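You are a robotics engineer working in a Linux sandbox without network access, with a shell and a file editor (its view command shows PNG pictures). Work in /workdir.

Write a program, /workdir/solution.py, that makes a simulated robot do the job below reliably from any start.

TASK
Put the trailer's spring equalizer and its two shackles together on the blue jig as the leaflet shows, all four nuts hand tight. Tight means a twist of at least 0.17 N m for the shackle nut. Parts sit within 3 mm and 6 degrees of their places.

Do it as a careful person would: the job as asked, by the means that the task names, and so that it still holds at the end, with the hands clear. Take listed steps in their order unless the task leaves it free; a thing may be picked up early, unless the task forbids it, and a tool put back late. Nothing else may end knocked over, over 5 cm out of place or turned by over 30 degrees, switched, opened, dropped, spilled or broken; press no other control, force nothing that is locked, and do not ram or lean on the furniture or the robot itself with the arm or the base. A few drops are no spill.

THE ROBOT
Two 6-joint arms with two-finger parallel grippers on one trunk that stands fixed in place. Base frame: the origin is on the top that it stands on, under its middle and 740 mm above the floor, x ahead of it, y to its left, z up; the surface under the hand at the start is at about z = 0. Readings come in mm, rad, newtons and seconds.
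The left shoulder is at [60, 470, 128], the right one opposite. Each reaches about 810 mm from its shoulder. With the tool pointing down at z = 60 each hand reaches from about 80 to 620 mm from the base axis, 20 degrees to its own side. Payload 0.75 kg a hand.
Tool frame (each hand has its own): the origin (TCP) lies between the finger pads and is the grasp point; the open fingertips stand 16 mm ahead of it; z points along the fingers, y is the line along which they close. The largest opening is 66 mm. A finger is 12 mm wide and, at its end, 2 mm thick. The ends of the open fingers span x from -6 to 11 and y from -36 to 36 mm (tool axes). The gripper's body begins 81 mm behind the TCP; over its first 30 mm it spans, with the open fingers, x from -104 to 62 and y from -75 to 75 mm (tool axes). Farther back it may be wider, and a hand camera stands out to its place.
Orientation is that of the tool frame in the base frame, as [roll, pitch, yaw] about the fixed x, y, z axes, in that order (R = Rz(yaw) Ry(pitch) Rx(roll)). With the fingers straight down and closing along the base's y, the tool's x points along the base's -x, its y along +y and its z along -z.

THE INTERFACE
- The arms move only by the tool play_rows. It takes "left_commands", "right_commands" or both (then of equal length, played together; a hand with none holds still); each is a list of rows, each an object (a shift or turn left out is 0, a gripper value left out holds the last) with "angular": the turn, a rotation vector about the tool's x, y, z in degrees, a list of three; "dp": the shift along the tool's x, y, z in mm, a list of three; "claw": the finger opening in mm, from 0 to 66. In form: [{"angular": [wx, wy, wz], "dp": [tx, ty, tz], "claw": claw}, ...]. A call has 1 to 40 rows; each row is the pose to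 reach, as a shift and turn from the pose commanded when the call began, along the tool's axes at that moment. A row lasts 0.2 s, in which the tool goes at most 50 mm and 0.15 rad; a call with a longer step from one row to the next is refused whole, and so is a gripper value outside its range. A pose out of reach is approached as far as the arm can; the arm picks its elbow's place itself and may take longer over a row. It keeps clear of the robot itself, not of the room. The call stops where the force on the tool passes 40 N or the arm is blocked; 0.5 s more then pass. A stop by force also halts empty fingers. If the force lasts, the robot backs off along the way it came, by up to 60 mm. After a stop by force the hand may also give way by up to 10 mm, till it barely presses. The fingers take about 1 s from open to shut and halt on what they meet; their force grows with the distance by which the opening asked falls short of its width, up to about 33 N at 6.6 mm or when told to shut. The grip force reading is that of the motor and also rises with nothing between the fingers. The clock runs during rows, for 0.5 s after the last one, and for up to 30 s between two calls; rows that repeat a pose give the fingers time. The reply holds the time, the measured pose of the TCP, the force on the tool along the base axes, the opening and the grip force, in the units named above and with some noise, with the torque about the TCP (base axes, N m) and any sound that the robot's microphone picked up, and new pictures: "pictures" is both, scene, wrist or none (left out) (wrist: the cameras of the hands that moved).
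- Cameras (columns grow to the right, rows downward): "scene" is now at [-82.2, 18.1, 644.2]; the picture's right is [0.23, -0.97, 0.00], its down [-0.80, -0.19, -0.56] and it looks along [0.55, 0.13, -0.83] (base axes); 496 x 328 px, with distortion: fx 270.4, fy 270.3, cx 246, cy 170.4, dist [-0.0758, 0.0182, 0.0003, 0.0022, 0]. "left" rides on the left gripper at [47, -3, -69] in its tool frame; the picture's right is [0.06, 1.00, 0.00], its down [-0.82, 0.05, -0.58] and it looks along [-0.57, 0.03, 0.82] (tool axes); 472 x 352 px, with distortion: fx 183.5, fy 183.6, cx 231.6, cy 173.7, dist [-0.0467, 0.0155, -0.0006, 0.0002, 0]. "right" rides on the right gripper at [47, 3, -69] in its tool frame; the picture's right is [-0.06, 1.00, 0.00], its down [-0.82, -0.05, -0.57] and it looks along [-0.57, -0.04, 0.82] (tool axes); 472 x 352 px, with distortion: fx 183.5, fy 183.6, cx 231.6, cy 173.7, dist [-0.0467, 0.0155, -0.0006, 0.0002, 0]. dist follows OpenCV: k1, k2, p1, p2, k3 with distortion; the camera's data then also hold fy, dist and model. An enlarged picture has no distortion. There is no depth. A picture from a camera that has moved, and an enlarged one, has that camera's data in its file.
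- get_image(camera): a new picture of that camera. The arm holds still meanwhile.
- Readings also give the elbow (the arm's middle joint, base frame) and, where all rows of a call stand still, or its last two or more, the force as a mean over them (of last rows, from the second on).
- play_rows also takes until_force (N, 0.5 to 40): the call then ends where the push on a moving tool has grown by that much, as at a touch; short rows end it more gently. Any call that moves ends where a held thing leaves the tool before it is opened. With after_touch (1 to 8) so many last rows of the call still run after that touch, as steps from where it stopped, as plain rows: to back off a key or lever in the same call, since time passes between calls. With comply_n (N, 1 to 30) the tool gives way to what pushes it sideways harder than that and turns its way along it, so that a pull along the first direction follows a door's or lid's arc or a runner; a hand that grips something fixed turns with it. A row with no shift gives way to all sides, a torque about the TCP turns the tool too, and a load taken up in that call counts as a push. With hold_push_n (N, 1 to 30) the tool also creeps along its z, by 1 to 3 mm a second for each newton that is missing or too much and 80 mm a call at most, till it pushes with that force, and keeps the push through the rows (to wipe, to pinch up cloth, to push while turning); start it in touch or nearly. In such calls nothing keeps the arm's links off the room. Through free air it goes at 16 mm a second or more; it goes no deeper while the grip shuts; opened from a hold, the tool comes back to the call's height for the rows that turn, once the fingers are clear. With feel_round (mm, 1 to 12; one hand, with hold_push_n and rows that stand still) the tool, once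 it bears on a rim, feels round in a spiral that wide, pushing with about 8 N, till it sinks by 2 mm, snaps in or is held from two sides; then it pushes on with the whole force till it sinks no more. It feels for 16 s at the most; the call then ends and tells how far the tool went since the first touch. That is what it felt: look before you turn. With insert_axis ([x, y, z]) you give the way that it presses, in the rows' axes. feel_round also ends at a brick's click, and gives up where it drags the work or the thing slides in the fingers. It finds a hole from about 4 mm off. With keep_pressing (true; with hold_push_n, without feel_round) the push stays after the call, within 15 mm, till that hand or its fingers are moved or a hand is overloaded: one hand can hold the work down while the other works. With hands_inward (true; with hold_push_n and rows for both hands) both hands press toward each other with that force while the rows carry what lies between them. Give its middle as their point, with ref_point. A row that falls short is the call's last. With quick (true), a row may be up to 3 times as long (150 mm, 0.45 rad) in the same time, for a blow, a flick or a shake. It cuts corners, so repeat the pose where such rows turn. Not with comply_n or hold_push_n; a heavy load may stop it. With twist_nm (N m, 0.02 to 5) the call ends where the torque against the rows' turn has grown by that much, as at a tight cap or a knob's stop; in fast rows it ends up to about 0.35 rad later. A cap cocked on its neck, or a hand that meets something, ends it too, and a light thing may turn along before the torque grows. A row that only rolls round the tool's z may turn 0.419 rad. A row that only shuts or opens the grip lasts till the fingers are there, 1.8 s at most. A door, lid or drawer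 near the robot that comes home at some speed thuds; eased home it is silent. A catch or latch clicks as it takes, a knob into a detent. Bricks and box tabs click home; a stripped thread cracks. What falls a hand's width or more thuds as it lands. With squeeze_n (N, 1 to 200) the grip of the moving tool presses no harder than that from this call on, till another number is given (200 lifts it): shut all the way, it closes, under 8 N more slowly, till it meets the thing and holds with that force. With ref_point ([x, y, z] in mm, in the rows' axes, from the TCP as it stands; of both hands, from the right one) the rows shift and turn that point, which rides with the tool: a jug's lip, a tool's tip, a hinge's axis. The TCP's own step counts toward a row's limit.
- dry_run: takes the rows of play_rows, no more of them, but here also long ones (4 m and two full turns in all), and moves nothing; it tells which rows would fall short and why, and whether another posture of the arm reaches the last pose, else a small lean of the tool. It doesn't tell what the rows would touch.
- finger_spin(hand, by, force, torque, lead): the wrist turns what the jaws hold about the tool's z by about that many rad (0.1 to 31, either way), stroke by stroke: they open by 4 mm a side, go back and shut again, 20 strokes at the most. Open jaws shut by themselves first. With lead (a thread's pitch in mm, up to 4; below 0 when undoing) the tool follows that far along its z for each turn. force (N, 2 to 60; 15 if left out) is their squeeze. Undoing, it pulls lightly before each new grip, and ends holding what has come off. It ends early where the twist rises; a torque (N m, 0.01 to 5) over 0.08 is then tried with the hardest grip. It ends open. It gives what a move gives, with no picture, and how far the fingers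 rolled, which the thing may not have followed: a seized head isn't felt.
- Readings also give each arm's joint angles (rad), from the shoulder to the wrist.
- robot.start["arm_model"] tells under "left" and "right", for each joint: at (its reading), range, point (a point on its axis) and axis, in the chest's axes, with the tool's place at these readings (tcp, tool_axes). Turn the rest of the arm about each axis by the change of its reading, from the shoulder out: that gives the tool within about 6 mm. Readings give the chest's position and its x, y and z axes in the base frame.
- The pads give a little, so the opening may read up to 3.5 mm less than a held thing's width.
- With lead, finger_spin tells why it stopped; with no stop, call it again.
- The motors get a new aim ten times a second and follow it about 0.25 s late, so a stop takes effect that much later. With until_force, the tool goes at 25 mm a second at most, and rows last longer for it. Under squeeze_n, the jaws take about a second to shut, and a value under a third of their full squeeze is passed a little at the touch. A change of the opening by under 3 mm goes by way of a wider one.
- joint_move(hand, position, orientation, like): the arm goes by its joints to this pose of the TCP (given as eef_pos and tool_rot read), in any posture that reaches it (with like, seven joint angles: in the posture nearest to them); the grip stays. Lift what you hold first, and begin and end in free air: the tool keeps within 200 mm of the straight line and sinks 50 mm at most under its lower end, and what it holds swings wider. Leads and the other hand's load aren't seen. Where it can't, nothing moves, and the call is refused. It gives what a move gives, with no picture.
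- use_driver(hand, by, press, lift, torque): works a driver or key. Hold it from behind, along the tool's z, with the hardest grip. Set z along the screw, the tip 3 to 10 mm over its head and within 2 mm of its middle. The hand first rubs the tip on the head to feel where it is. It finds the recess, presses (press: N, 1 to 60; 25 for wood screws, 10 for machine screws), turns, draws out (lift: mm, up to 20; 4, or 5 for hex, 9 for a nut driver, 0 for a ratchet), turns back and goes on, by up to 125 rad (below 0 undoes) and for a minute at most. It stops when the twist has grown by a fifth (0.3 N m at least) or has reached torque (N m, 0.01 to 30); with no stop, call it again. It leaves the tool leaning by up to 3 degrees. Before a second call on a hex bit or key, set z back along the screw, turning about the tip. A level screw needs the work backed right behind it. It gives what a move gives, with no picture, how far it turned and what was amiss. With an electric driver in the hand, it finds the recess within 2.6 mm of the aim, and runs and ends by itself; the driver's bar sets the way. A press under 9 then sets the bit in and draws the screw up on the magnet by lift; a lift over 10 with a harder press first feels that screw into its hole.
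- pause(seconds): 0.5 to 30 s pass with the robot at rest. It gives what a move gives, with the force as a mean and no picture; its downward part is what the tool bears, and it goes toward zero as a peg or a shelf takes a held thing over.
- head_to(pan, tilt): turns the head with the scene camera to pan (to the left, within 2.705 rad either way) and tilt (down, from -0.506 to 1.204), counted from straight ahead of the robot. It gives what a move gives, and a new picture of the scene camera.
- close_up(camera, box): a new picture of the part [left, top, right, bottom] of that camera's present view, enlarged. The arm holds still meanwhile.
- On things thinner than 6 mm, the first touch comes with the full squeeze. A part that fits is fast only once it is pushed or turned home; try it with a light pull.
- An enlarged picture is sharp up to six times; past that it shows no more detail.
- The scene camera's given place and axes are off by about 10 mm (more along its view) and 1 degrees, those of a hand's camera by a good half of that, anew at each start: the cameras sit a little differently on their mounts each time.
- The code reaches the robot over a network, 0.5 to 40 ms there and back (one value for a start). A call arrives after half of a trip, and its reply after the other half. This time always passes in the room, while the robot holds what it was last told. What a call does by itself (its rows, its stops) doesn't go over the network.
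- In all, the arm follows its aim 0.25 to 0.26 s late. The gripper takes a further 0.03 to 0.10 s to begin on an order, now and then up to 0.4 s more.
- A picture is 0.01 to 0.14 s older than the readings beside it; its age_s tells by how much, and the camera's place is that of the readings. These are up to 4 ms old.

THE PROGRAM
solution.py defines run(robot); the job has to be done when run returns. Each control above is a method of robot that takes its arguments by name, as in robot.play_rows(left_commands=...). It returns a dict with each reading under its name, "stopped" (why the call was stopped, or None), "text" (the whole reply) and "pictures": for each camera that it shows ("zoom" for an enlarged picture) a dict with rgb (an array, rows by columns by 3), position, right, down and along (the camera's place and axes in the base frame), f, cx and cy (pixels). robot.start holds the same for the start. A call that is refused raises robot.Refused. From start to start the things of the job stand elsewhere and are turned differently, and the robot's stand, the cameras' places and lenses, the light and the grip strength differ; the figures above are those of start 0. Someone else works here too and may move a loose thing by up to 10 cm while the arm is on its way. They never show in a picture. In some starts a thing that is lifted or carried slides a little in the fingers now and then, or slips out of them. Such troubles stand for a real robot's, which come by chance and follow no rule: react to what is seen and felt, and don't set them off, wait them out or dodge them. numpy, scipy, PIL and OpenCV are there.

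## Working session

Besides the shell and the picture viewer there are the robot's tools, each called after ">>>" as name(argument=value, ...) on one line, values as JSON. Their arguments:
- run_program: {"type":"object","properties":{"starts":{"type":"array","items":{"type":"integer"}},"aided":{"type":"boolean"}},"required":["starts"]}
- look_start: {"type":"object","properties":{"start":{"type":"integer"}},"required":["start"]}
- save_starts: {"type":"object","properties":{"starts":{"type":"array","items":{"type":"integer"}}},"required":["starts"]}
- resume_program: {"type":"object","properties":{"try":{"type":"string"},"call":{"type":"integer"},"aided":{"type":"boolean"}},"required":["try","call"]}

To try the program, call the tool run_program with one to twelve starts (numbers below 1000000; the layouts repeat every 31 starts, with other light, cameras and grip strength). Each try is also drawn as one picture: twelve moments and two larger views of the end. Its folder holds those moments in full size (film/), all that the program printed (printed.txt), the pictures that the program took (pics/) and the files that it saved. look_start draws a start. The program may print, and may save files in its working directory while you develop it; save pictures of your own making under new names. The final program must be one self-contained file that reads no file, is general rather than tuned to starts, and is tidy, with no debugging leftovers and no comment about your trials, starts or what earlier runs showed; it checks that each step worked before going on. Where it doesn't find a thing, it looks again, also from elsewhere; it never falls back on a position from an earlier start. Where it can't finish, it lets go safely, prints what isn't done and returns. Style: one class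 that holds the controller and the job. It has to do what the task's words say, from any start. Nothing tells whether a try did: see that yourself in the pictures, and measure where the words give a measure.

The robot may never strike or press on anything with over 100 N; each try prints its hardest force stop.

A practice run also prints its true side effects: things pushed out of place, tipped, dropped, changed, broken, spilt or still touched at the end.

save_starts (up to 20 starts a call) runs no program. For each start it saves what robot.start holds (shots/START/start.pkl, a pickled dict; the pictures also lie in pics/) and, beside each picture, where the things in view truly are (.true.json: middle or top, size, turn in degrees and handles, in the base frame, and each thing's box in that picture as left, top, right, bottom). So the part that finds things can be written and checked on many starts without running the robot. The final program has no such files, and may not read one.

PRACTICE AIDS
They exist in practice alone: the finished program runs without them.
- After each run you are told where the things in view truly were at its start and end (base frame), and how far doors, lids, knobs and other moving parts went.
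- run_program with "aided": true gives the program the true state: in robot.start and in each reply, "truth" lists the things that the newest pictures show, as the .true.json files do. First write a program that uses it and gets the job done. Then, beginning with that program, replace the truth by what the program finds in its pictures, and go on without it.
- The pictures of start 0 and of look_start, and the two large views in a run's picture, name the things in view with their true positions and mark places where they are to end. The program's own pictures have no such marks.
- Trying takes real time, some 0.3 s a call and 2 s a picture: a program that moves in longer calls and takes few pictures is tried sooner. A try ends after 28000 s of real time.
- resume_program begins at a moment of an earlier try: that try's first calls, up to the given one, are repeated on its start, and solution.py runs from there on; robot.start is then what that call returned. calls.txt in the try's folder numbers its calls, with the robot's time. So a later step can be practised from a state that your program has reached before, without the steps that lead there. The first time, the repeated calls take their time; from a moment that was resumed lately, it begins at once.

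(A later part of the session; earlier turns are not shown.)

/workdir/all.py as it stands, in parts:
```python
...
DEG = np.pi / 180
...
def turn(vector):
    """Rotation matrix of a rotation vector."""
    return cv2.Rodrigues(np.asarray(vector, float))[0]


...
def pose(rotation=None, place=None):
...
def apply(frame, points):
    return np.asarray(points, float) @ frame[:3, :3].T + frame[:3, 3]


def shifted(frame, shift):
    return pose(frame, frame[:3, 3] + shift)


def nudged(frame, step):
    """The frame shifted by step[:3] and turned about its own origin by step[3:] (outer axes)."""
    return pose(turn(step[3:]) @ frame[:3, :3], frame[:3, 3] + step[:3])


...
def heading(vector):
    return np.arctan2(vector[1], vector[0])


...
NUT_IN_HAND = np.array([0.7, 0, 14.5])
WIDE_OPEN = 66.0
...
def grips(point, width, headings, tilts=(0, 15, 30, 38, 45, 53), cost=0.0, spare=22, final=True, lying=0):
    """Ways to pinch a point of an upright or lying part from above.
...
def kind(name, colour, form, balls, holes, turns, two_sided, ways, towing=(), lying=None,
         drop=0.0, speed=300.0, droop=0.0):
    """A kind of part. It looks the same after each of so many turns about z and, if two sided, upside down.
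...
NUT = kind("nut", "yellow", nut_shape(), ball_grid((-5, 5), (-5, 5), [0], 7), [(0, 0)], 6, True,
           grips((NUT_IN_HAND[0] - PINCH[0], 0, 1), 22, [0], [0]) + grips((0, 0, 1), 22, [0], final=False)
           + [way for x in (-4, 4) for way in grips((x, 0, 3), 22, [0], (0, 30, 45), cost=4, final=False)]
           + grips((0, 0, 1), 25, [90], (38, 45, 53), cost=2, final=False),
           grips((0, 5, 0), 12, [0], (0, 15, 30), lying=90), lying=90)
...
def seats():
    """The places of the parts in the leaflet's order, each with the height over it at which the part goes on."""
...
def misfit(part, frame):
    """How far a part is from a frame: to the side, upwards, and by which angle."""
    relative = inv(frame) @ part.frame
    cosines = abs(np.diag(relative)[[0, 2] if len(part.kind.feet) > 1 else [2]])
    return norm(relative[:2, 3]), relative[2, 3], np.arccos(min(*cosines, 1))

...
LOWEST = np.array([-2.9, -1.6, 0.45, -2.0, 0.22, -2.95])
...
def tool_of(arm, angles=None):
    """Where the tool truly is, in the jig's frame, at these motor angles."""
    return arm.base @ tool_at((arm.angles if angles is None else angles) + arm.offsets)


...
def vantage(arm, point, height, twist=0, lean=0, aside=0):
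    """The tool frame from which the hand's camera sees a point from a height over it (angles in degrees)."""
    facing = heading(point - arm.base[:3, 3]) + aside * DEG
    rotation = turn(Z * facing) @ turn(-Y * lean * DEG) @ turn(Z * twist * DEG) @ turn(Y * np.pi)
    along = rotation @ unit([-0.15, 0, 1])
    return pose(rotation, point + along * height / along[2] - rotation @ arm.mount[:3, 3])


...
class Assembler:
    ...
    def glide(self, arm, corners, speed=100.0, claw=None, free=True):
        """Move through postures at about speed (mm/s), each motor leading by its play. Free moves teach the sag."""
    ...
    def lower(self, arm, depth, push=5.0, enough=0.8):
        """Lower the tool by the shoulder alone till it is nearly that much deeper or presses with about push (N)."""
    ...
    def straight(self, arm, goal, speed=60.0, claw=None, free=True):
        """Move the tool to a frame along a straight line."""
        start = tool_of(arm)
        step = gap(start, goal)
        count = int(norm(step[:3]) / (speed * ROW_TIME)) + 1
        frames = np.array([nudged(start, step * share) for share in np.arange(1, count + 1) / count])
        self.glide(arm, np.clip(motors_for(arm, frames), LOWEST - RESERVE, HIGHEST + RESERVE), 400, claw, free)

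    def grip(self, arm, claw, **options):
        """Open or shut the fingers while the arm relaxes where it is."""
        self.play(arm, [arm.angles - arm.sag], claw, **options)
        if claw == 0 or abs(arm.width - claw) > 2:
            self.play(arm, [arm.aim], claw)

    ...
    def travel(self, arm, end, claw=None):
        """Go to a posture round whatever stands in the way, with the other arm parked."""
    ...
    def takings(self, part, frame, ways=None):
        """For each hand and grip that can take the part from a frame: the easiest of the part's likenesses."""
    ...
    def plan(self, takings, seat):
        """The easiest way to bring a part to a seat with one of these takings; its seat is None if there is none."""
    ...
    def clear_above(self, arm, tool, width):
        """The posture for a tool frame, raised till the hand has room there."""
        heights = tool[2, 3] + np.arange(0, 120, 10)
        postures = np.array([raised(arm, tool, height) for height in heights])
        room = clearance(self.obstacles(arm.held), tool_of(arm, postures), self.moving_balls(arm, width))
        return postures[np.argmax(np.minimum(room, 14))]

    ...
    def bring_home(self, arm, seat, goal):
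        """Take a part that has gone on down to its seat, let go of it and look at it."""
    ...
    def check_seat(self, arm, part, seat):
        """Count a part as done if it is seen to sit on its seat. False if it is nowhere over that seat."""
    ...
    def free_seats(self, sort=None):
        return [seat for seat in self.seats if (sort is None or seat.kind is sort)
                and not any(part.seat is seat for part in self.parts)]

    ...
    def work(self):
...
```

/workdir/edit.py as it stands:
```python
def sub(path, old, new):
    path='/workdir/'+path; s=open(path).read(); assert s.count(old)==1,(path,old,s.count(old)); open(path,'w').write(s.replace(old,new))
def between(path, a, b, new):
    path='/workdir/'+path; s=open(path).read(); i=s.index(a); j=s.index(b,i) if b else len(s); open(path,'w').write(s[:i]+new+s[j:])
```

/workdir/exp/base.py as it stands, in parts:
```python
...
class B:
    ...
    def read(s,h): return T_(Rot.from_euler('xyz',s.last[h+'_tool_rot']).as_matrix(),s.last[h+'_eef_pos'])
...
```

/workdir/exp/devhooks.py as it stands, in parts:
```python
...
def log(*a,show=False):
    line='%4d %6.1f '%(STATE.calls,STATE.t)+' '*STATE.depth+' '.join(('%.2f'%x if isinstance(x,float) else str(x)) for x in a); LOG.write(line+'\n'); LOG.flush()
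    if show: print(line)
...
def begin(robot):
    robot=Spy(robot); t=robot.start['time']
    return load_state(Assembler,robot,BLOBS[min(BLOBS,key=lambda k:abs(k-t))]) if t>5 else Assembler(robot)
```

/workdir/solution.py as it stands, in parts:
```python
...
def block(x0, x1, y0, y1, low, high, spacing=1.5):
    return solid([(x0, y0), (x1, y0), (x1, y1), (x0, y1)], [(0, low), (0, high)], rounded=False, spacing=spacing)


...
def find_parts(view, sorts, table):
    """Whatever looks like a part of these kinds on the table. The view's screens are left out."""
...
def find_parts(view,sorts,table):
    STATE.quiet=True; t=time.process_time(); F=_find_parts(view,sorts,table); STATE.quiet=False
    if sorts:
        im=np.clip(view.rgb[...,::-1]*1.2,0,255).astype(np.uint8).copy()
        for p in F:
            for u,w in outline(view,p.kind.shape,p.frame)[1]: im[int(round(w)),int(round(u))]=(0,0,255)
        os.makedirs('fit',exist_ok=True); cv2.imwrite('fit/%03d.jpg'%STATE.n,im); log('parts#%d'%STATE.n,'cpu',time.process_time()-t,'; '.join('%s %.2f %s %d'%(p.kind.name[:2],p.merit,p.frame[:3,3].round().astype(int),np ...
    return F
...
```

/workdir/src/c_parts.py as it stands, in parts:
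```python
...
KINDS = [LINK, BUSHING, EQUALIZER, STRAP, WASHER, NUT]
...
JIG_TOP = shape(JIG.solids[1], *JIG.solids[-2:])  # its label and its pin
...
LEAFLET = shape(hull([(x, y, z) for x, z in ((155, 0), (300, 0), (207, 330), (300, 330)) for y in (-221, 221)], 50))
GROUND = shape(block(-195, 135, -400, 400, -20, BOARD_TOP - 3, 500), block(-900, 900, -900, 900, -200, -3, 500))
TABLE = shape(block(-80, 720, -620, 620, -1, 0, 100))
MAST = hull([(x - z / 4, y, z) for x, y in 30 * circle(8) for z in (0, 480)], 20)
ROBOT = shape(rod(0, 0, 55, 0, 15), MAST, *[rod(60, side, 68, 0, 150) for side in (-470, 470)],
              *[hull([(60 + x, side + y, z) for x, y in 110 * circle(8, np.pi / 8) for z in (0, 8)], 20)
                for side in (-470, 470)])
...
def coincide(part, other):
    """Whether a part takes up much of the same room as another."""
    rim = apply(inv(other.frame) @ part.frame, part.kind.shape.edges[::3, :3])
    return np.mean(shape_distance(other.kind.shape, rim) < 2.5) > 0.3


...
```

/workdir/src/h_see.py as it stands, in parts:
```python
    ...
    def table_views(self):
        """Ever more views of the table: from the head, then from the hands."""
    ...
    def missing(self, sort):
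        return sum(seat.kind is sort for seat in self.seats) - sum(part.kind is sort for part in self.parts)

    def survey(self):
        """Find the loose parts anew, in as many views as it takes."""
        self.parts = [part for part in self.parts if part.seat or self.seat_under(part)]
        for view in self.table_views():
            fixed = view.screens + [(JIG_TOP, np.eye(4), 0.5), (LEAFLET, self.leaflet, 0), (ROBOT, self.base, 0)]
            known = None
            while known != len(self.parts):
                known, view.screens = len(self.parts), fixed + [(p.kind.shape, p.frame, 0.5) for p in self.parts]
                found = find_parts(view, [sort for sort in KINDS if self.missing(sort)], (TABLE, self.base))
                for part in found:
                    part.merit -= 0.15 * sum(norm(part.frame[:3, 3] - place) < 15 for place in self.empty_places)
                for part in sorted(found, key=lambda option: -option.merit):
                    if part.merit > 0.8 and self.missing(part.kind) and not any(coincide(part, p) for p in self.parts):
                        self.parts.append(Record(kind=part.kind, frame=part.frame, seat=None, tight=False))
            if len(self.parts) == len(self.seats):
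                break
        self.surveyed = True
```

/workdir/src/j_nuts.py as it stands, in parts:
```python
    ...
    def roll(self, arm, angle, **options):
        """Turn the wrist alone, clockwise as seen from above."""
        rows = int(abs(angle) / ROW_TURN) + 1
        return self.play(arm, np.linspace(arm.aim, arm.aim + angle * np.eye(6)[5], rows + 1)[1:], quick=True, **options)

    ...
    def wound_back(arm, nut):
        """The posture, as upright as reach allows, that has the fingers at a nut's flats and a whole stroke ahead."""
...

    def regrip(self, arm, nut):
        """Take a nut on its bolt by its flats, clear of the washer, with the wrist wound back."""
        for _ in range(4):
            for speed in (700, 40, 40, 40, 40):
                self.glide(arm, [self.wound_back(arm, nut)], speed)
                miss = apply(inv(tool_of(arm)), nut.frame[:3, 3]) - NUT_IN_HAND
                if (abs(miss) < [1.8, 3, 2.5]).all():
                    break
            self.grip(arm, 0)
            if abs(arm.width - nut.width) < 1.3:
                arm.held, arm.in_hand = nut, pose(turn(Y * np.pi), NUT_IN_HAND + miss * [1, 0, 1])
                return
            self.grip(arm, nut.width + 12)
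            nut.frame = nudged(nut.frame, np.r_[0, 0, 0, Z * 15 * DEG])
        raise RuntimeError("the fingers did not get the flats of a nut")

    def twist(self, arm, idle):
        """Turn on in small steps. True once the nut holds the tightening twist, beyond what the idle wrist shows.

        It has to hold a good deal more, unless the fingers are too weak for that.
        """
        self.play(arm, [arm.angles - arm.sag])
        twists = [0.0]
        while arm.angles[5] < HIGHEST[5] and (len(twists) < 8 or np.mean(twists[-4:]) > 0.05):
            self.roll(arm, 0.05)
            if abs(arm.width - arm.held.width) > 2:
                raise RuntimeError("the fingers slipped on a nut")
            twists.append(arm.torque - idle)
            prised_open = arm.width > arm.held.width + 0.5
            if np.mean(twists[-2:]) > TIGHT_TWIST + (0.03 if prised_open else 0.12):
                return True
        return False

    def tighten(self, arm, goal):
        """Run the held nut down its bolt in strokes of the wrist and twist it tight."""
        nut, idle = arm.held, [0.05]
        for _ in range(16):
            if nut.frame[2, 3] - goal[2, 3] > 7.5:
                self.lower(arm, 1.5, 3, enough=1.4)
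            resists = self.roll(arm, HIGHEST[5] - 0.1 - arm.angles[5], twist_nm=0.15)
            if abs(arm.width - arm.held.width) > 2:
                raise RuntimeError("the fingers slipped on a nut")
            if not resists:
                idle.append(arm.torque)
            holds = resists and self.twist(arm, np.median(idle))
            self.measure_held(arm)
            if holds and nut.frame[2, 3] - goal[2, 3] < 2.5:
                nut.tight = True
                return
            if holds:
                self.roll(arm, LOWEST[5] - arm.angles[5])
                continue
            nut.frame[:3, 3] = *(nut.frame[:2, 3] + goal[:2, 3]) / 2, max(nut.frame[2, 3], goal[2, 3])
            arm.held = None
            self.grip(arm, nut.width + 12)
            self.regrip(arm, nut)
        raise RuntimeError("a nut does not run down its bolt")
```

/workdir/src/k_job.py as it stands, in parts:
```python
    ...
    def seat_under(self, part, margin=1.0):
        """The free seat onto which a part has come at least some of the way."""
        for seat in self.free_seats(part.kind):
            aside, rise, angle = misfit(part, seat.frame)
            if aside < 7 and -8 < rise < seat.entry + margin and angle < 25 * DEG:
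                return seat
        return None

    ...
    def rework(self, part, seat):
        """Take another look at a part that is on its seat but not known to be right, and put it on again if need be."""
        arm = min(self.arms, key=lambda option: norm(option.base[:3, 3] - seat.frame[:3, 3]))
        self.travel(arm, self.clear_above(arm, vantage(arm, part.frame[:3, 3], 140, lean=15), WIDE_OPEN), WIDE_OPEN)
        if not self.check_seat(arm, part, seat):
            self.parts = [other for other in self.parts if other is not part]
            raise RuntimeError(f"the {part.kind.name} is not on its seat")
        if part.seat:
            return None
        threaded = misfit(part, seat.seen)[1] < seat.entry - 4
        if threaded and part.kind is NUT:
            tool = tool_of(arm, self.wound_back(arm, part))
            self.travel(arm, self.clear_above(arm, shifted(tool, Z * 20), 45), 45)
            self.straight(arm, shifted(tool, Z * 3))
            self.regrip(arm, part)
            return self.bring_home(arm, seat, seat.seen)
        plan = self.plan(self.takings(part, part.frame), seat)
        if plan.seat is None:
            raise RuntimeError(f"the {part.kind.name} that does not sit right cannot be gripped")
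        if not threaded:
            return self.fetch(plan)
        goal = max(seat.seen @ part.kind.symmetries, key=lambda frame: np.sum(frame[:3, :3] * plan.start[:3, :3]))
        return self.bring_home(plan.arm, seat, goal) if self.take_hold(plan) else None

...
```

```bash
cd /workdir && cat > /tmp/e.py <<'EOF'
from edit import *
P='src/j_nuts.py'
between(P,'    def regrip(','    def twist(','''    def regrip(self, arm, nut):
        """Take a nut on its bolt by its flats, clear of the washer, with the wrist wound back. True if that worked."""
        for _ in range(6):
            for speed in (700, 40, 40, 40, 40):
                self.glide(arm, [self.wound_back(arm, nut)], speed)
                miss = apply(inv(tool_of(arm)), nut.frame[:3, 3]) - NUT_IN_HAND
                if (abs(miss) < [1.8, 3, 2.5]).all():
                    break
            self.grip(arm, 0)
            if abs(arm.width - nut.width) < 1.3:
                place = apply(inv(tool_of(arm)), nut.frame[:3, 3]) * [1, 0, 1]
                arm.held, arm.in_hand, arm.taken_at = nut, pose(turn(Y * np.pi), place), tool_of(arm)
                return True
            if arm.width > nut.width:
                nut.frame = nudged(nut.frame, np.r_[0, 0, 0, Z * 15 * DEG])
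            else:  # the fingers shut above it
                nut.frame = shifted(nut.frame, Z * max(-3, self.seats[-1].frame[2, 3] - nut.frame[2, 3]))
            self.grip(arm, nut.width + 12)
        return False

    def feel_for(self, arm, nut):
        """Come down over a bolt and take the nut on it. True if it is there."""
        tool = tool_of(arm, self.wound_back(arm, nut))
        self.travel(arm, self.clear_above(arm, shifted(tool, Z * 20), 45), 45)
        self.straight(arm, shifted(tool, Z * 3))
        return self.regrip(arm, nut)

''')
between(P,'        for _ in range(16):','            resists = ','''        for _ in range(16):
            height = nut.frame[2, 3] - goal[2, 3]
            if height > 7.5:
                self.lower(arm, 1.5, 3, enough=1.4)
''')
between(P,'            if holds and nut.frame','        raise RuntimeError("a nut does not run','''            x, y, z = nut.frame[:3, 3] - goal[:3, 3]
            height = max(0, min(z, height + 1))  # whatever the picture says, it stays upright and does not climb
            nut.frame = pose(turn(Z * heading(tool_of(arm)[:, 0])), goal[:3, 3] + [x / 2, y / 2, height])
            if holds and height < 2.5:
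                nut.tight = True
                return
            if holds:
                self.roll(arm, LOWEST[5] - arm.angles[5])
                continue
            arm.held = None
            self.grip(arm, nut.width + 12)
            if not self.regrip(arm, nut):
                raise RuntimeError("the fingers did not get the flats of a nut")
''')
P='src/k_job.py'
between(P,'        self.travel(arm, self.clear_above(arm, vantage(arm, part.frame','        plan = self.plan(self.takings(part, part.frame), seat)','''        lookout = vantage(arm, part.frame[:3, 3], 140, twist=35 * (self.fruitless % 3 - 1), lean=15)
        self.travel(arm, self.clear_above(arm, lookout, WIDE_OPEN), WIDE_OPEN)
        seen = self.check_seat(arm, part, seat)
        if part.seat:
            return None
        threaded = misfit(part, seat.seen)[1] < seat.entry - 4
        if threaded and part.kind is NUT and self.feel_for(arm, part):
            return self.bring_home(arm, seat, seat.seen)
        if not seen:
            self.parts = [other for other in self.parts if other is not part]
            raise RuntimeError(f"the {part.kind.name} is not on its seat")
''')
sub('src/h_see.py','Record(kind=part.kind, frame=part.frame, seat=None, tight=False))','''Record(kind=part.kind, frame=part.frame, width=part.kind.grips[0].width - 1,
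                                                 seat=None, tight=False))''')
EOF
PYTHONPATH=. python3 /tmp/e.py; sed -n 18,95p src/j_nuts.py; sed -n 30,60p src/k_job.py; awk 'length>120 {print FILENAME":"FNR":"$0}' src/*.py
```

```text
        raise RuntimeError("a bolt is out of reach")

    def regrip(self, arm, nut):
        """Take a nut on its bolt by its flats, clear of the washer, with the wrist wound back. True if that worked."""
        for _ in range(6):
            for speed in (700, 40, 40, 40, 40):
                self.glide(arm, [self.wound_back(arm, nut)], speed)
                miss = apply(inv(tool_of(arm)), nut.frame[:3, 3]) - NUT_IN_HAND
                if (abs(miss) < [1.8, 3, 2.5]).all():
                    break
            self.grip(arm, 0)
            if abs(arm.width - nut.width) < 1.3:
                place = apply(inv(tool_of(arm)), nut.frame[:3, 3]) * [1, 0, 1]
                arm.held, arm.in_hand, arm.taken_at = nut, pose(turn(Y * np.pi), place), tool_of(arm)
                return True
            if arm.width > nut.width:
                nut.frame = nudged(nut.frame, np.r_[0, 0, 0, Z * 15 * DEG])
            else:  # the fingers shut above it
                nut.frame = shifted(nut.frame, Z * max(-3, self.seats[-1].frame[2, 3] - nut.frame[2, 3]))
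            self.grip(arm, nut.width + 12)
        return False

    def feel_for(self, arm, nut):
        """Come down over a bolt and take the nut on it. True if it is there."""
        tool = tool_of(arm, self.wound_back(arm, nut))
        self.travel(arm, self.clear_above(arm, shifted(tool, Z * 20), 45), 45)
        self.straight(arm, shifted(tool, Z * 3))
        return self.regrip(arm, nut)

    def twist(self, arm, idle):
        """Turn on in small steps. True once the nut holds the tightening twist, beyond what the idle wrist shows.

        It has to hold a good deal more, unless the fingers are too weak for that.
        """
        self.play(arm, [arm.angles - arm.sag])
        twists = [0.0]
        while arm.angles[5] < HIGHEST[5] and (len(twists) < 8 or np.mean(twists[-4:]) > 0.05):
            self.roll(arm, 0.05)
            if abs(arm.width - arm.held.width) > 2:
                raise RuntimeError("the fingers slipped on a nut")
            twists.append(arm.torque - idle)
            prised_open = arm.width > arm.held.width + 0.5
            if np.mean(twists[-2:]) > TIGHT_TWIST + (0.03 if prised_open else 0.12):
                return True
        return False

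    def tighten(self, arm, goal):
        """Run the held nut down its bolt in strokes of the wrist and twist it tight."""
        nut, idle = arm.held, [0.05]
        for _ in range(16):
            height = nut.frame[2, 3] - goal[2, 3]
            if height > 7.5:
                self.lower(arm, 1.5, 3, enough=1.4)
            resists = self.roll(arm, HIGHEST[5] - 0.1 - arm.angles[5], twist_nm=0.15)
            if abs(arm.width - arm.held.width) > 2:
                raise RuntimeError("the fingers slipped on a nut")
            if not resists:
                idle.append(arm.torque)
            holds = resists and self.twist(arm, np.median(idle))
            self.measure_held(arm)
            x, y, z = nut.frame[:3, 3] - goal[:3, 3]
            height = max(0, min(z, height + 1))  # whatever the picture says, it stays upright and does not climb
            nut.frame = pose(turn(Z * heading(tool_of(arm)[:, 0])), goal[:3, 3] + [x / 2, y / 2, height])
            if holds and height < 2.5:
                nut.tight = True
                return
            if holds:
                self.roll(arm, LOWEST[5] - arm.angles[5])
                continue
            arm.held = None
            self.grip(arm, nut.width + 12)
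            if not self.regrip(arm, nut):
                raise RuntimeError("the fingers did not get the flats of a nut")
        raise RuntimeError("a nut does not run down its bolt")
        else:
            self.put_down(arm, seat)

    def rework(self, part, seat):
        """Take another look at a part that is on its seat but not known to be right, and put it on again if need be."""
        arm = min(self.arms, key=lambda option: norm(option.base[:3, 3] - seat.frame[:3, 3]))
        lookout = vantage(arm, part.frame[:3, 3], 140, twist=35 * (self.fruitless % 3 - 1), lean=15)
        self.travel(arm, self.clear_above(arm, lookout, WIDE_OPEN), WIDE_OPEN)
        seen = self.check_seat(arm, part, seat)
        if part.seat:
            return None
        threaded = misfit(part, seat.seen)[1] < seat.entry - 4
        if threaded and part.kind is NUT and self.feel_for(arm, part):
            return self.bring_home(arm, seat, seat.seen)
        if not seen:
            self.parts = [other for other in self.parts if other is not part]
            raise RuntimeError(f"the {part.kind.name} is not on its seat")
        plan = self.plan(self.takings(part, part.frame), seat)
        if plan.seat is None:
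            raise RuntimeError(f"the {part.kind.name} that does not sit right cannot be gripped")
        if not threaded:
            return self.fetch(plan)
        goal = max(seat.seen @ part.kind.symmetries, key=lambda frame: np.sum(frame[:3, :3] * plan.start[:3, :3]))
        return self.bring_home(plan.arm, seat, goal) if self.take_hold(plan) else None

    def prepare(self):
        """Find the jig and the loose parts and calibrate the arms, as far as that is due."""
        if not self.jig_found:
            self.withdraw()
            self.find_jig()
            self.survey()
```

```bash
cd /workdir && cat > exp/full3.py <<'EOF'
def run(robot):
    a=begin(robot); n=Record(regrip=0,roll=0,blind=False)
    done=lambda: 4-len(a.free_seats(NUT)); count={}
    def tick(key): count[key,done()]=count.get((key,done()),0)+1; return done(),count[key,done()]
    def regrip(arm,nut):
        k=tick('regrip')
        if k==(0,4): n.blind=True; nut.frame=shifted(nut.frame,Z*5); log('INJECT regrip fails'); return False
        if k==(2,5): nut.frame=shifted(nut.frame,Z*9); log('INJECT too high')
        return Assembler.regrip(a,arm,nut)
    def check_seat(arm,part,seat):
        if n.blind: n.blind=False; return False
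        return Assembler.check_seat(a,arm,part,seat)
    def roll(arm,angle,**k):
        r=Assembler.roll(a,arm,angle,**k)
        if tick('roll') in((1,1),(3,3)): raise RuntimeError('INJECTED while holding')
        return r
    a.regrip,a.check_seat,a.roll=regrip,check_seat,roll
    try: a.work()
    except Exception: log(traceback.format_exc()[-500:],show=True)
    pickle.dump(a.robot.replies,open('replies.pkl','wb'))
EOF
timeout 200 ./py exp/fake.py 0.01 6 2>&1 | tail -3 | cut -c1-900; python3 build.py exp/full3.py
```

```text
6 cpu 39 sim 838 calls 476 Lr Ll Lr Br Br Br Bl Bl El* Er Sr Sr Wr Wr Wr Wr Nr Nr Nr Nr {'Setback: the link has shifted in the fingers.': 1, 'Setback: the right arm did not get there (for': 4, 'Setback: the washer has shifted in the finger': 1, 'Done: the equalizer and both shackles are tog': 1}
```

>>> run_program(starts=[99,16,17,18], aided=true)

```text
start 99: the program ran to its end; ended at 1354 s after 862 calls; force stops 1, the hardest at 40 N; side effects: none; picture: runs/037_start99/film.png
truly, at the start (base frame, mm): black equalizer middle [534.0, 198.0, 31.0], turned -4.0 degrees; two bolt shackle link middle [96.0, -83.0, 42.0], turned -116.0 degrees; shackle strap middle [460.0, -260.0, 22.0], turned -90.0 degrees; two bolt shackle link middle [240.0, -71.0, 51.0], turned 41.0 degrees; shackle strap middle [460.0, -325.0, 22.0], turned -90.0 degrees; bronze bushing middle [318.0, 276.0, 31.0], turned 51.0 degrees; bronze bushing middle [346.0, 326.0, 22.0], turned -131.0 degrees; bronze bushing middle [240.0, 68.0, 31.0], turned -136.0 degrees; bronze bushing middle [187.0, 172.0, 22.0], turned -7.0 degrees; bronze bushing middle [375.0, 154.0, 31.0], turned 162.0 degrees; shackle washer middle [350.0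, -250.0, 19.0], turned -90.0 degrees; shackle washer middle [350.0, -305.0, 19.0], turned -90.0 degrees; shackle washer middle [350.0, -360.0, 19.0], turned -90.0 degrees; shackle washer middle [350.0, -415.0, 19.0], turned -90.0 degrees; shackle nut middle [197.0, -448.0, 10.0], turned 135.0 degrees; shackle nut middle [496.0, -381.0, 15.0], turned -132.0 degrees
truly, at the end (base frame, mm): black equalizer middle [435.0, -85.0, 56.0], turned -90.0 degrees; two bolt shackle link middle [382.0, -157.0, 61.0], turned -91.0 degrees; shackle strap middle [382.0, -157.0, 81.0], turned -91.0 degrees; two bolt shackle link middle [382.0, -12.0, 61.0], turned 88.0 degrees; shackle strap middle [382.0, -12.0, 81.0], turned -91.0 degrees; bronze bushing middle [455.0, -85.0, 56.0], turned -127.0 degrees; bronze bushing middle [349.0, -11.0, 56.0], turned -161.0 degrees; bronze bushing middle [415.0, -13.0, 56.0], turned 171.0 degrees; bronze bushing middle [348.0, -157.0, 56.0], turned -6.0 degrees; bronze bushing middle [414.0, -158.0, 56.0], turned -179.0 degrees; shackle washer middle [414.0, -157.0, 85.0], turned -66.0 degrees; shackle washer middle [415.0, -12.0, 85.0], turned 121.0 degrees; shackle nut middle [415.0, -13.0, 93.0], turned -90.0 degrees; shackle nut middle [348.0, -157.0, 93.0], turned 32.0 degrees; shackle nut middle [414.0, -157.0, 93.0], turned 34.0 degrees; shackle nut middle [349.0, -11.0, 93.0], turned -33.0 degrees
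 475  763.2 Setback: the fingers did not get the flats of a nut.
 549  864.8 Setback: INJECTED while holding.
 555  873.6 SEAT nut True False [ 0.4 -1.0  7.9] [ 1.4  7.3  0.3] true [  91 -296   15] -132.0 0
 768 1210.7 Setback: INJECTED while holding.
 774 1220.7 SEAT nut True False [ 1.9 -0.8  6.0] [ 0.6  4.4  0.3] true [  9  73  98] 131.0 0
 834 1315.1 Setback: the right arm did not get there (stopped in row 1 (right hand): the force on the tool passed its limit at 40 N (the readings are from after t
 841 1323.8 SEAT nut True False [ 0.8 -2.5  1.7] [ 2.6  0.1  0.6] true [  9  72  93] -83.0 0
 862 1354.2 Done: the equalizer and both shackles are together, and all four nuts are tight.

start 16: the program ran to its end; ended at 1521 s after 976 calls; force stops 0; side effects: none; picture: runs/037_start16/film.png
truly, at the start (base frame, mm): black equalizer middle [517.0, 305.0, 29.0], turned -178.0 degrees; two bolt shackle link middle [55.0, 107.0, 42.0], turned 15.0 degrees; shackle strap middle [410.0, -160.0, 22.0], turned -90.0 degrees; two bolt shackle link middle [228.0, 10.0, 51.0], turned -10.0 degrees; shackle strap middle [410.0, -225.0, 22.0], turned -90.0 degrees; bronze bushing middle [147.0, 82.0, 22.0], turned -96.0 degrees; bronze bushing middle [220.0, 121.0, 31.0], turned 98.0 degrees; bronze bushing middle [357.0, 333.0, 31.0], turned -28.0 degrees; bronze bushing middle [170.0, 362.0, 31.0], turned 77.0 degrees; bronze bushing middle [164.0, 23.0, 31.0], turned -101.0 degrees; shackle washer middle [300.0, -150.0, 19.0], turned -90.0 degrees; shackle washer middle [300.0, -205.0, 19.0], turned -90.0 degrees; shackle washer middle [300.0, -260.0, 19.0], turned -90.0 degrees; shackle washer middle [300.0, -315.0, 19.0], turned -90.0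 degrees; shackle nut middle [392.0, -312.0, 15.0], turned -124.0 degrees; shackle nut middle [438.0, -300.0, 15.0], turned -26.0 degrees
truly, at the end (base frame, mm): black equalizer middle [385.0, 14.0, 56.0], turned -91.0 degrees; two bolt shackle link middle [333.0, 88.0, 61.0], turned 88.0 degrees; shackle strap middle [332.0, 88.0, 81.0], turned 89.0 degrees; two bolt shackle link middle [332.0, -58.0, 61.0], turned 88.0 degrees; shackle strap middle [332.0, -57.0, 81.0], turned -92.0 degrees; bronze bushing middle [299.0, -57.0, 56.0], turned 99.0 degrees; bronze bushing middle [366.0, 87.0, 56.0], turned -61.0 degrees; bronze bushing middle [300.0, 90.0, 56.0], turned 44.0 degrees; shackle washer middle [366.0, 87.0, 85.0], turned 177.0 degrees; shackle washer middle [300.0, 89.0, 85.0], turned 104.0 degrees; shackle nut middle [366.0, 87.0, 93.0], turned 43.0 degrees; shackle nut middle [299.0, -57.0, 93.0], turned 94.0 degrees; shackle nut middle [300.0, 89.0, 93.0], turned -149.0 degrees; shackle nut middle [365.0, -59.0, 93.0], turned 49.0 degrees
 334  553.0 Setback: the right arm did not get there (stopped in row 11 (right hand): the held thing left the tool; the commanded pose is now the measured one).
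 486  784.8 Setback: the washer has shifted in the fingers.
 521  834.8 Setback: the nut is not where it was.
 601  936.2 Setback: the fingers did not get the flats of a nut.
 700 1059.4 Setback: INJECTED while holding.
 706 1068.4 SEAT nut True False [-0.9  0.4  8.0] [ 0.9  6.6  0.3] true [-57 -72 100] -167.0 0
 929 1441.6 Setback: INJECTED while holding.
 935 1450.8 SEAT nut True False [ 0.5  1.3  5.1] [ 0.9  3.7  0.1] true [-55  74  98] 83.0 0
 976 1521.4 Done: the equalizer and both shackles are together, and all four nuts are tight.

start 17: the program ran to its end; ended at 1393 s after 872 calls; force stops 0; side effects: none; picture: runs/037_start17/film.png
truly, at the start (base frame, mm): black equalizer middle [477.0, 349.0, 31.0], turned -100.0 degrees; two bolt shackle link middle [473.0, 201.0, 51.0], turned 64.0 degrees; shackle strap middle [460.0, -160.0, 22.0], turned -90.0 degrees; two bolt shackle link middle [337.0, 312.0, 51.0], turned -96.0 degrees; shackle strap middle [460.0, -225.0, 22.0], turned -90.0 degrees; bronze bushing middle [236.0, 373.0, 31.0], turned -88.0 degrees; bronze bushing middle [94.0, 94.0, 22.0], turned 27.0 degrees; bronze bushing middle [163.0, 142.0, 22.0], turned -104.0 degrees; bronze bushing middle [535.0, 111.0, 31.0], turned -44.0 degrees; bronze bushing middle [248.0, 153.0, 31.0], turned -138.0 degrees; shackle washer middle [350.0, -150.0, 19.0], turned -90.0 degrees; shackle washer middle [350.0, -205.0, 19.0], turned -90.0 degrees; shackle washer middle [350.0, -260.0, 19.0], turned -90.0 degrees; shackle washer middle [350.0, -315.0, 19.0], turned -90.0 degrees; shackle nut middle [522.0, -53.0, 15.0], turned 77.0 degrees; shackle nut middle [204.0, -62.0, 12.0], turned -62.0 degrees
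truly, at the end (base frame, mm): black equalizer middle [436.0, 15.0, 56.0], turned -90.0 degrees; two bolt shackle link middle [383.0, 89.0, 61.0], turned 89.0 degrees; shackle strap middle [383.0, 89.0, 81.0], turned 89.0 degrees; two bolt shackle link middle [382.0, -57.0, 61.0], turned -91.0 degrees; shackle strap middle [382.0, -57.0, 81.0], turned -91.0 degrees; bronze bushing middle [349.0, -57.0, 56.0], turned -146.0 degrees; bronze bushing middle [350.0, 90.0, 56.0], turned -91.0 degrees; bronze bushing middle [416.0, 88.0, 56.0], turned -106.0 degrees; shackle washer middle [416.0, 88.0, 85.0], turned 43.0 degrees; shackle washer middle [349.0, -56.0, 85.0], turned -123.0 degrees; shackle washer middle [350.0, 89.0, 85.0], turned 79.0 degrees; shackle washer middle [415.0, -57.0, 85.0], turned -119.0 degrees; shackle nut middle [416.0, 88.0, 93.0], turned -140.0 degrees; shackle nut middle [350.0, 89.0, 93.0], turned -31.0 degrees; shackle nut middle [349.0, -57.0, 93.0], turned 154.0 degrees; shackle nut middle [415.0, -58.0, 93.0], turned -146.0 degrees
 542  896.7 Setback: the fingers did not get the flats of a nut.
 627 1012.5 Setback: INJECTED while holding.
 633 1022.1 SEAT nut True False [-0.1  0.9  7.7] [ 0.8  6.5  0.3] true [-56 -71 100] -109.0 0
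 825 1315.7 Setback: INJECTED while holding.
 831 1324.5 SEAT nut True False [ 0.6  1.7  5.3] [ 1.0  4.0  0.2] true [-55  74  98] -155.0 0
 872 1392.7 Done: the equalizer and both shackles are together, and all four nuts are tight.

start 18: the program ran to its end; ended at 1458 s after 898 calls; force stops 0; side effects: none; picture: runs/037_start18/film.png
truly, at the start (base frame, mm): black equalizer middle [485.0, 270.0, 31.0], turned -90.0 degrees; two bolt shackle link middle [314.0, 408.0, 51.0], turned -104.0 degrees; shackle strap middle [460.0, -160.0, 22.0], turned -90.0 degrees; two bolt shackle link middle [313.0, 246.0, 51.0], turned 163.0 degrees; shackle strap middle [460.0, -225.0, 22.0], turned -90.0 degrees; bronze bushing middle [413.0, 240.0, 31.0], turned 4.0 degrees; bronze bushing middle [152.0, 291.0, 22.0], turned 57.0 degrees; bronze bushing middle [196.0, 227.0, 22.0], turned 57.0 degrees; bronze bushing middle [171.0, -10.0, 22.0], turned -34.0 degrees; bronze bushing middle [171.0, 162.0, 22.0], turned 62.0 degrees; shackle washer middle [350.0, -150.0, 19.0], turned -90.0 degrees; shackle washer middle [350.0, -205.0, 19.0], turned -90.0 degrees; shackle washer middle [350.0, -260.0, 19.0], turned -90.0 degrees; shackle washer middle [350.0, -315.0, 19.0], turned -90.0 degrees; shackle nut middle [554.0, -242.0, 6.0], turned 1.0 degrees; shackle nut middle [196.0, -126.0, 11.0], turned -99.0 degrees
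truly, at the end (base frame, mm): black equalizer middle [436.0, 15.0, 56.0], turned -90.0 degrees; two bolt shackle link middle [383.0, 89.0, 61.0], turned -91.0 degrees; shackle strap middle [383.0, -57.0, 81.0], turned -91.0 degrees; two bolt shackle link middle [382.0, -57.0, 61.0], turned 89.0 degrees; shackle strap middle [383.0, 88.0, 81.0], turned 89.0 degrees; bronze bushing middle [349.0, -56.0, 56.0], turned -57.0 degrees; bronze bushing middle [350.0, 89.0, 56.0], turned 76.0 degrees; shackle washer middle [416.0, 88.0, 85.0], turned 44.0 degrees; shackle washer middle [349.0, -56.0, 85.0], turned -122.0 degrees; shackle washer middle [350.0, 89.0, 85.0], turned 80.0 degrees; shackle washer middle [416.0, -58.0, 85.0], turned -122.0 degrees; shackle nut middle [416.0, 88.0, 93.0], turned -19.0 degrees; shackle nut middle [350.0, 89.0, 93.0], turned -29.0 degrees; shackle nut middle [415.0, -58.0, 93.0], turned 167.0 degrees; shackle nut middle [349.0, -57.0, 93.0], turned 33.0 degrees
 297  507.9 Setback: the fingers missed the strap.
 448  761.4 SEAT washer True False [-0.4  0.6  3.8] [ 0.3  2.6  0.9] true [ 10  74  86] 45.0 0
 493  836.6 Setback: the fingers did not get the flats of a nut.
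 623  995.8 Setback: INJECTED while holding.
 629 1004.8 SEAT nut True False [ 0.8  1.0  7.7] [ 0.8  6.5  0.5] true [-55 -72 100] 133.0 0
 852 1380.3 Setback: INJECTED while holding.
 858 1389.7 SEAT nut True False [ 1.4  1.1  5.8] [ 0.2  4.3  0.2] true [-55  74  98] -99.0 0
 898 1458.4 Done: the equalizer and both shackles are together, and all four nuts are tight.
```

```bash
cd /workdir; W=170 ./lg 037_start16 322 400 "PLAN|LOCATED|HELD|SEAT|Setback|grip|parts#" | cut -c1-170 | head -32; echo; W=170 ./lg 037_start16 468 520 "PLAN|LOCATED|HELD|SEAT|Setback|grip|parts#|lower|measure_held" | cut -c1-170; echo;  W=170 ./lg 037_start18 286 325 "PLAN|LOCATED|HELD|SEAT|Setback|grip|parts#|lower|settle|fit#" | cut -c1-170
```

```text
 323 532.8 SEAT strap True True [1.4 -0.0 0.6] [0.8 -0.8 0.5] true [-21 -72 81] -90.0 0
 323 532.8 PLAN strap right [55.8 -175.6 22.0] -> [-170.0 25.0 12.0] stopover tilt 0.00 cost 15.55
 325 539.5 LOCATED [53.8 -176.2 22.5] tilt 0.39 true [55 -175 22] -90.0 0
 331 548.3 grip calls 2 -> r [54.9 -177.0 25.1] w 30.90 F [-5.8 -5.4 0.0] sag [1 23 9 1 0 2]
 333 550.2 HELD [55.2 -177.6 61.5] tilt 0.18 in [4.3 0.1 14.7] w 30.90 true [57 -176 61] -90.0 0
 334 553.0 Setback: the right arm did not get there (stopped in row 11 (right hand): the held thing left the tool; the commanded pose is now the measured one).
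 336 555.8 grip calls 1 -> r [-87.4 -202.5 96.6] w 12.00 F [-3.2 -4.5 -5.7] sag [1 24 8 1 1 2]
 354 564.3 parts#93 st 0.99 [12 -178 22] 0; wa 1.17 [-54 -165 18] 0; wa 1.14 [-54 -221 18] 0; wa 1.07 [-54 -331 18] 0; wa 1.10 [-54 -276 18] 0; nu 1.08 [-143 -120 15] 0; 
 354 564.3 PLAN strap right [11.5 -178.3 22.0] -> [-170.0 25.0 12.0] stopover tilt 0.00 cost 14.00
 356 578.5 LOCATED [9.0 -180.2 19.2] tilt 4.91 true [10 -179 19] -81.0 8
 362 585.9 grip calls 2 -> r [9.0 -179.3 19.6] w 30.90 F [3.1 2.7 -0.1] sag [0 18 7 1 3 1]
 364 587.9 HELD [9.9 -178.2 56.6] tilt 7.90 in [4.0 0.1 12.9] w 30.90 true [11 -177 57] -80.0 8
 366 594.6 HELD [-169.5 26.1 38.9] tilt 0.08 in [4.0 0.1 12.9] w 30.90 true [-170 26 38] 0.0 0
 371 600.7 grip calls 1 -> r [-171.2 25.3 14.5] w 42.80 F [-2.2 -0.8 -1.3] sag [0 24 7 0 1 -1]
 372 603.4 PLAN strap left [-170.0 25.0 12.0] -> [-23.0 73.0 81.0] tilt 0.00 cost 7.01
 375 614.6 LOCATED [-170.0 24.7 11.9] tilt 0.14 true [-170 25 12] 0.0 0
 383 624.6 grip calls 2 -> l [-171.1 24.8 13.5] w 30.90 F [0.3 1.0 -0.3] sag [-2 21 7 2 0 0]
 385 626.6 HELD [-171.5 26.5 47.8] tilt 0.87 in [3.2 0.1 13.2] w 30.90 true [-171 27 48] 0.0 1
 387 632.7 HELD [0.5 75.7 130.6] tilt 0.36 in [3.1 0.1 13.1] w 30.90 true [1 76 130] 90.0 0
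 394 640.3 HELD [-23.4 74.5 94.8] tilt 0.89 in [3.3 0.0 17.2] w 30.90 true [-24 75 95] 90.0 1
 397 644.1 grip calls 1 -> l [-24.2 74.1 86.4] w 42.80 F [3.4 -5.5 -0.7] sag [-3 24 13 3 -2 0]
 400 647.1 SEAT strap True True [-0.9 1.2 0.4] [0.4 -0.6 0.3] true [-24 74 81] 90.0 0
 400 647.1 PLAN washer right [-54.2 -330.8 18.5] -> [-56.0 73.0 85.5] tilt 30.00 cost 8.06

 470 750.0 SEAT washer True True [1.0 -1.5 0.2] [0.8 -1.2 0.4] true [12 -73 86] -120.0 0
 470 750.0 PLAN washer right [-54.4 -165.4 18.5] -> [10.0 73.0 85.5] tilt 30.00 cost 12.73
 472 765.4 LOCATED [-57.3 -165.2 17.1] tilt 1.00 true [-55 -165 19] -90.0 0
 478 773.3 lower calls 1 -> r [-57.3 -165.4 17.0] w 50.80 F [-5.8 -5.5 3.0] sag [1 22 3 -4 1 0]
 480 775.3 grip calls 2 -> r [-57.2 -165.2 17.1] w 27.70 F [-1.5 -1.1 1.0] sag [1 22 3 -4 1 0]
 482 777.2 fit#127 measure_held<w 0.70 116 [0.2 0.1 -1.8 0.2 -1.8 0.1]
 482 777.2 HELD [-55.7 -165.1 56.8] tilt 2.39 in [3.4 0.1 10.6] w 27.70 true [-54 -164 57] -90.0 0
 484 784.8 fit#128 measure_held<w 0.65 121 [0.1 0.1 0.8 -0.3 12.5 -0.1]
 484 784.8 HELD [-11.8 61.1 126.8] tilt 12.06 in [3.2 0.2 11.4] w 27.50 true [-13 61 126] 135.0 5
 486 784.8 Setback: the washer has shifted in the fingers.
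 490 801.4 fit#131 measure_held<w 0.69 119 [-0.4 -0.1 -0.1 0.1 -1.5 0.0]
 490 801.4 HELD [3.1 48.6 130.4] tilt 1.56 in [2.8 0.1 11.3] w 27.50 true [3 49 129] -180.0 11
 498 810.3 lower calls 2 -> r [10.6 74.2 95.2] w 27.50 F [-12.8 -24.2 -5.2] sag [1 27 4 -1 1 2]
 499 810.3 fit#134 measure_held<w 0.74 77 [-0.2 0.2 0.2 -0.2 2.2 -0.1]
 499 810.3 HELD [10.3 73.6 95.4] tilt 1.34 in [2.6 0.3 11.6] w 27.50 true [9 74 94] 180.0 11
 501 812.8 grip calls 1 -> r [10.9 73.8 95.8] w 39.70 F [-9.9 -17.1 -5.5] sag [1 27 4 -1 1 2]
 504 818.5 SEAT washer True True [0.2 -0.1 0.2] [0.9 -1.5 0.1] true [10 74 86] -180.0 0
 519 825.2 parts#137 nu 1.09 [-143 -120 15] 0; nu 1.10 [38 -328 15] 0; nu 1.18 [63 -131 15] 0; nu 1.12 [84 -316 15] 0
 519 825.2 PLAN nut right [-142.7 -120.2 15.0] -> [10.0 -73.0 93.0] tilt 0.00 cost 6.05

 288 497.0 fit#82 measure<locate 0.37 254 [-8.1 1.2 -3.4 0.1 -0.2 -0.2]
 288 497.0 fit#83 measure<locate 0.45 228 [-9.2 5.2 -9.4 -2.6 1.1 0.4]
 288 497.0 LOCATED [-179.2 30.2 2.6] tilt 0.00 true [-142 83 12] -1.0 0
 290 500.9 settle calls 1 -> 1.54 l [-178.8 27.0 18.6] w 53.80 F [2.7 -7.5 -2.3] sag [-2 23 8 4 2 0]
 292 503.1 settle calls 1 -> 0.81 l [-179.2 28.3 13.8] w 53.80 F [-1.7 4.0 1.2] sag [-2 15 8 3 4 -1]
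 295 505.9 lower calls 3 -> l [-178.6 27.2 12.6] w 53.40 F [-3.9 5.3 17.6] sag [-2 15 8 3 4 -1]
 297 507.9 grip calls 2 -> l [-179.2 25.9 13.1] w 0.00 F [-1.0 1.6 -0.9] sag [-2 15 8 3 4 -1]
 297 507.9 Setback: the fingers missed the strap.
 299 510.6 grip calls 1 -> l [-178.8 25.6 13.1] w 9.90 F [1.2 -3.6 1.4] sag [-2 15 8 3 4 -1]
 315 518.0 fit#84 table_views<survey 0.83 1302 [1.1 0.0 -1.0 -0.0 -0.1 -0.0]
 315 518.0 parts#85 st 0.85 [-471 -385 3] 0; st 1.22 [-129 109 12] 0; st 0.92 [-471 -269 3] 0; wa 1.07 [-55 -221 18] 0; wa 1.03 [-55 -331 18] 0; wa 1.09 [-55 -276 18] 0; 
 315 518.0 PLAN strap left [-129.0 109.3 12.0] -> [-23.0 73.0 81.0] tilt 15.00 cost 8.51
 317 530.4 fit#86 measure<locate 0.88 251 [0.8 0.0 -0.1 0.2 0.1 0.1]
 317 530.4 LOCATED [-128.1 109.4 12.0] tilt 0.18 true [-129 109 12] -1.0 0
 318 532.3 settle calls 0 -> 1.60 l [-126.9 111.3 28.5] w 54.10 F [-0.1 -1.3 0.5] sag [1 18 8 2 1 4]
 320 534.5 settle calls 1 -> 0.29 l [-127.2 108.2 18.5] w 54.10 F [1.5 -2.1 -0.5] sag [2 18 7 2 2 5]
 321 535.6 lower calls 1 -> l [-127.8 108.8 14.3] w 54.10 F [-3.3 4.9 6.0] sag [2 18 7 2 2 5]
 323 537.1 grip calls 2 -> l [-127.3 108.0 14.4] w 31.00 F [3.6 -3.0 -0.3] sag [2 18 7 2 2 5]
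 325 539.2 fit#87 measure_held<w 0.86 247 [0.8 0.1 0.6 0.0 -0.1 0.2]
 325 539.2 HELD [-127.2 108.0 51.9] tilt 0.38 in [4.8 0.1 14.6] w 31.00 true [-128 108 52] -1.0 0
```

```bash
cd /workdir && rm -rf src_v4 && cp -r src src_v4 && cat > /tmp/e.py <<'EOF'
from edit import *
import glob
P='src/h_see.py'
s=open(P).read(); i=s.index('    def survey(self):')
open(P,'w').write(s[:i]+'''    def enlist(self, found):
        """Take the best of some sightings for the parts that are still missing."""
        for part in sorted(found, key=lambda option: -option.merit):
            if self.missing(part.kind) and not any(coincide(part, other) for other in self.parts):
                self.parts.append(Record(kind=part.kind, frame=part.frame, width=part.kind.grips[0].width - 1,
                                         seat=None, tight=False))

    def survey(self):
        """Find the loose parts anew, in as many views as it takes. Doubtful sightings are the last resort."""
        self.parts, doubtful = [part for part in self.parts if part.seat or self.seat_under(part)], []
        for view in self.table_views():
            fixed = view.screens + [(JIG_TOP, np.eye(4), 0.5), (LEAFLET, self.leaflet, 0), (ROBOT, self.base, 0)]
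            known = None
            while known != len(self.parts):
                known, view.screens = len(self.parts), fixed + [(p.kind.shape, p.frame, 0.5) for p in self.parts]
                found = find_parts(view, [sort for sort in KINDS if self.missing(sort)], (TABLE, self.base))
                for part in found:
                    part.merit -= 0.15 * sum(norm(part.frame[:3, 3] - place) < 15 for place in self.empty_places)
                self.enlist([part for part in found if part.merit > 0.8])
                doubtful += [part for part in found if part.merit <= 0.8]
            if len(self.parts) == len(self.seats):
                break
        if self.fruitless > 2:
            self.enlist(doubtful)
        self.surveyed = True
''')
sub('src/k_job.py','''        if plan.seat is None:
            raise RuntimeError(f"no {sort''','''        if plan.seat is None:
            self.empty_places += [part.frame[:3, 3] for part in loose]
            raise RuntimeError(f"no {sort''')
sub('src/c_parts.py','block(-80, 720, -620','block(-50, 720, -620')
for f in glob.glob('src/*.py'):
    s=open(f).read(); open(f,'w').write(s.replace('empty_places','doubted_places'))
EOF
PYTHONPATH=. python3 /tmp/e.py; diff <(tail -25 src_v4/h_see.py) <(tail -32 src/h_see.py) | head -5; awk 'length>120 {print FILENAME":"FNR":"$0}' src/*.py
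(timeout 200 ./py exp/fake.py 0.03 5 2>&1 | tail -3 | cut -c1-900 &); timeout 200 ./py exp/fake.py 0.02 7 2>&1 | tail -3 | cut -c1-900; sleep 15; python3 build.py; python3 -m pyflakes solution.py 2>&1 | head; grep -n -E "open\(|pickle|print\(|truth|import " solution.py; grep -n "#" solution.py | cut -c1-160; wc solution.py
```

```text
7a8,14
>     def enlist(self, found):
>         """Take the best of some sightings for the parts that are still missing."""
>         for part in sorted(found, key=lambda option: -option.merit):
>             if self.missing(part.kind) and not any(coincide(part, other) for other in self.parts):
7 cpu 70 sim 920 calls 491 Lr Lr Ll Bl Bl Br Bl Bl Bl El Sr Sr* Sl Wr Wr Wr Wr* Wl Nr Nr Nr* Nl Nr* Nl {'Setback: the left arm did not get there (forc': 4, 'Setback: the right arm did not get there (for': 1, 'Done: the equalizer and both shackles are tog': 1}
python3.13: No module named pyflakes
1:from functools import lru_cache
2:from itertools import product
3:from types import SimpleNamespace as Record
5:import cv2
6:import numpy as np
7:from numpy.linalg import inv, norm
8:from scipy.optimize import least_squares
9:from scipy.spatial import ConvexHull
10:from scipy.spatial.transform import Rotation
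1877:            print(f"Setback: {setback}.")
1888:            print("Not done: the hands could not be drawn back.")
1890:            print("Not done: still to be put on are", ", ".join(seat.kind.name for seat in self.free_seats()) + ".")
1892:            print("Done: the equalizer and both shackles are together, and all four nuts are tight.")
17:# ---------------------------------------------------------------- rigid motions
82:# ---------------------------------------------------------------- shapes
205:# ---------------------------------------------------------------- the hand, the jig and the parts
206:# Lengths are in mm. The jig's frame has its origin on the table under the middle of the blue plate,
207:# x towards the leaflet and z up.
212:TIGHT_TWIST = 0.17  # N m
350:JIG_TOP = shape(JIG.solids[1], *JIG.solids[-2:])  # its label and its pin
417:# ---------------------------------------------------------------- matching shapes to pictures
420:TABLE_SIGHT = np.array([(-0.88, -0.62), (0.88, 0.43)])  # the corners of a panorama, as slopes
624:# ---------------------------------------------------------------- finding loose parts
626:LEAST_PATCH = {"grey": (7, 900), "yellow": (3, 180)}  # width and area, in pixels
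758:            # A link holds the outline of a strap, so a strap has to fit clearly better.
769:# ---------------------------------------------------------------- the arms
775:RESERVE = np.array([0.04, 0.04, 0.17, 0.04, 0.04, 0.1])  # what the joints can do beyond the range that plans use
778:SHOULDER_STIFFNESS = 265e3  # N mm per rad
779:PLAY = np.array([3, 20, 8, 3, 3, 3]) / 1000  # how far friction lets each joint trail its aim
866:# ---------------------------------------------------------------- room to move
950:# ---------------------------------------------------------------- the controller and the job
958:        self.fruitless = 0  # steps since a part was last seated
970:    # ------------------------------------------------------------ moving
1124:    # ------------------------------------------------------------ looking
1254:    # ------------------------------------------------------------ choosing grips
1361:    # ------------------------------------------------------------ taking
1506:    # ------------------------------------------------------------ putting
1628:        if part.kind is STRAP:  # it may catch where the bolts' threads end
1643:        slack = 1.4 if part.tight else 1.0  # a nut hardly stands out from its washer, but it has been felt
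1653:    # ------------------------------------------------------------ tightening
1686:            else:  # the fingers shut above it
1730:            height = max(0, min(z, height + 1))  # whatever the picture says, it stays upright and does not climb
1744:    # ------------------------------------------------------------ the job
  1896  12725 102365 solution.py
```

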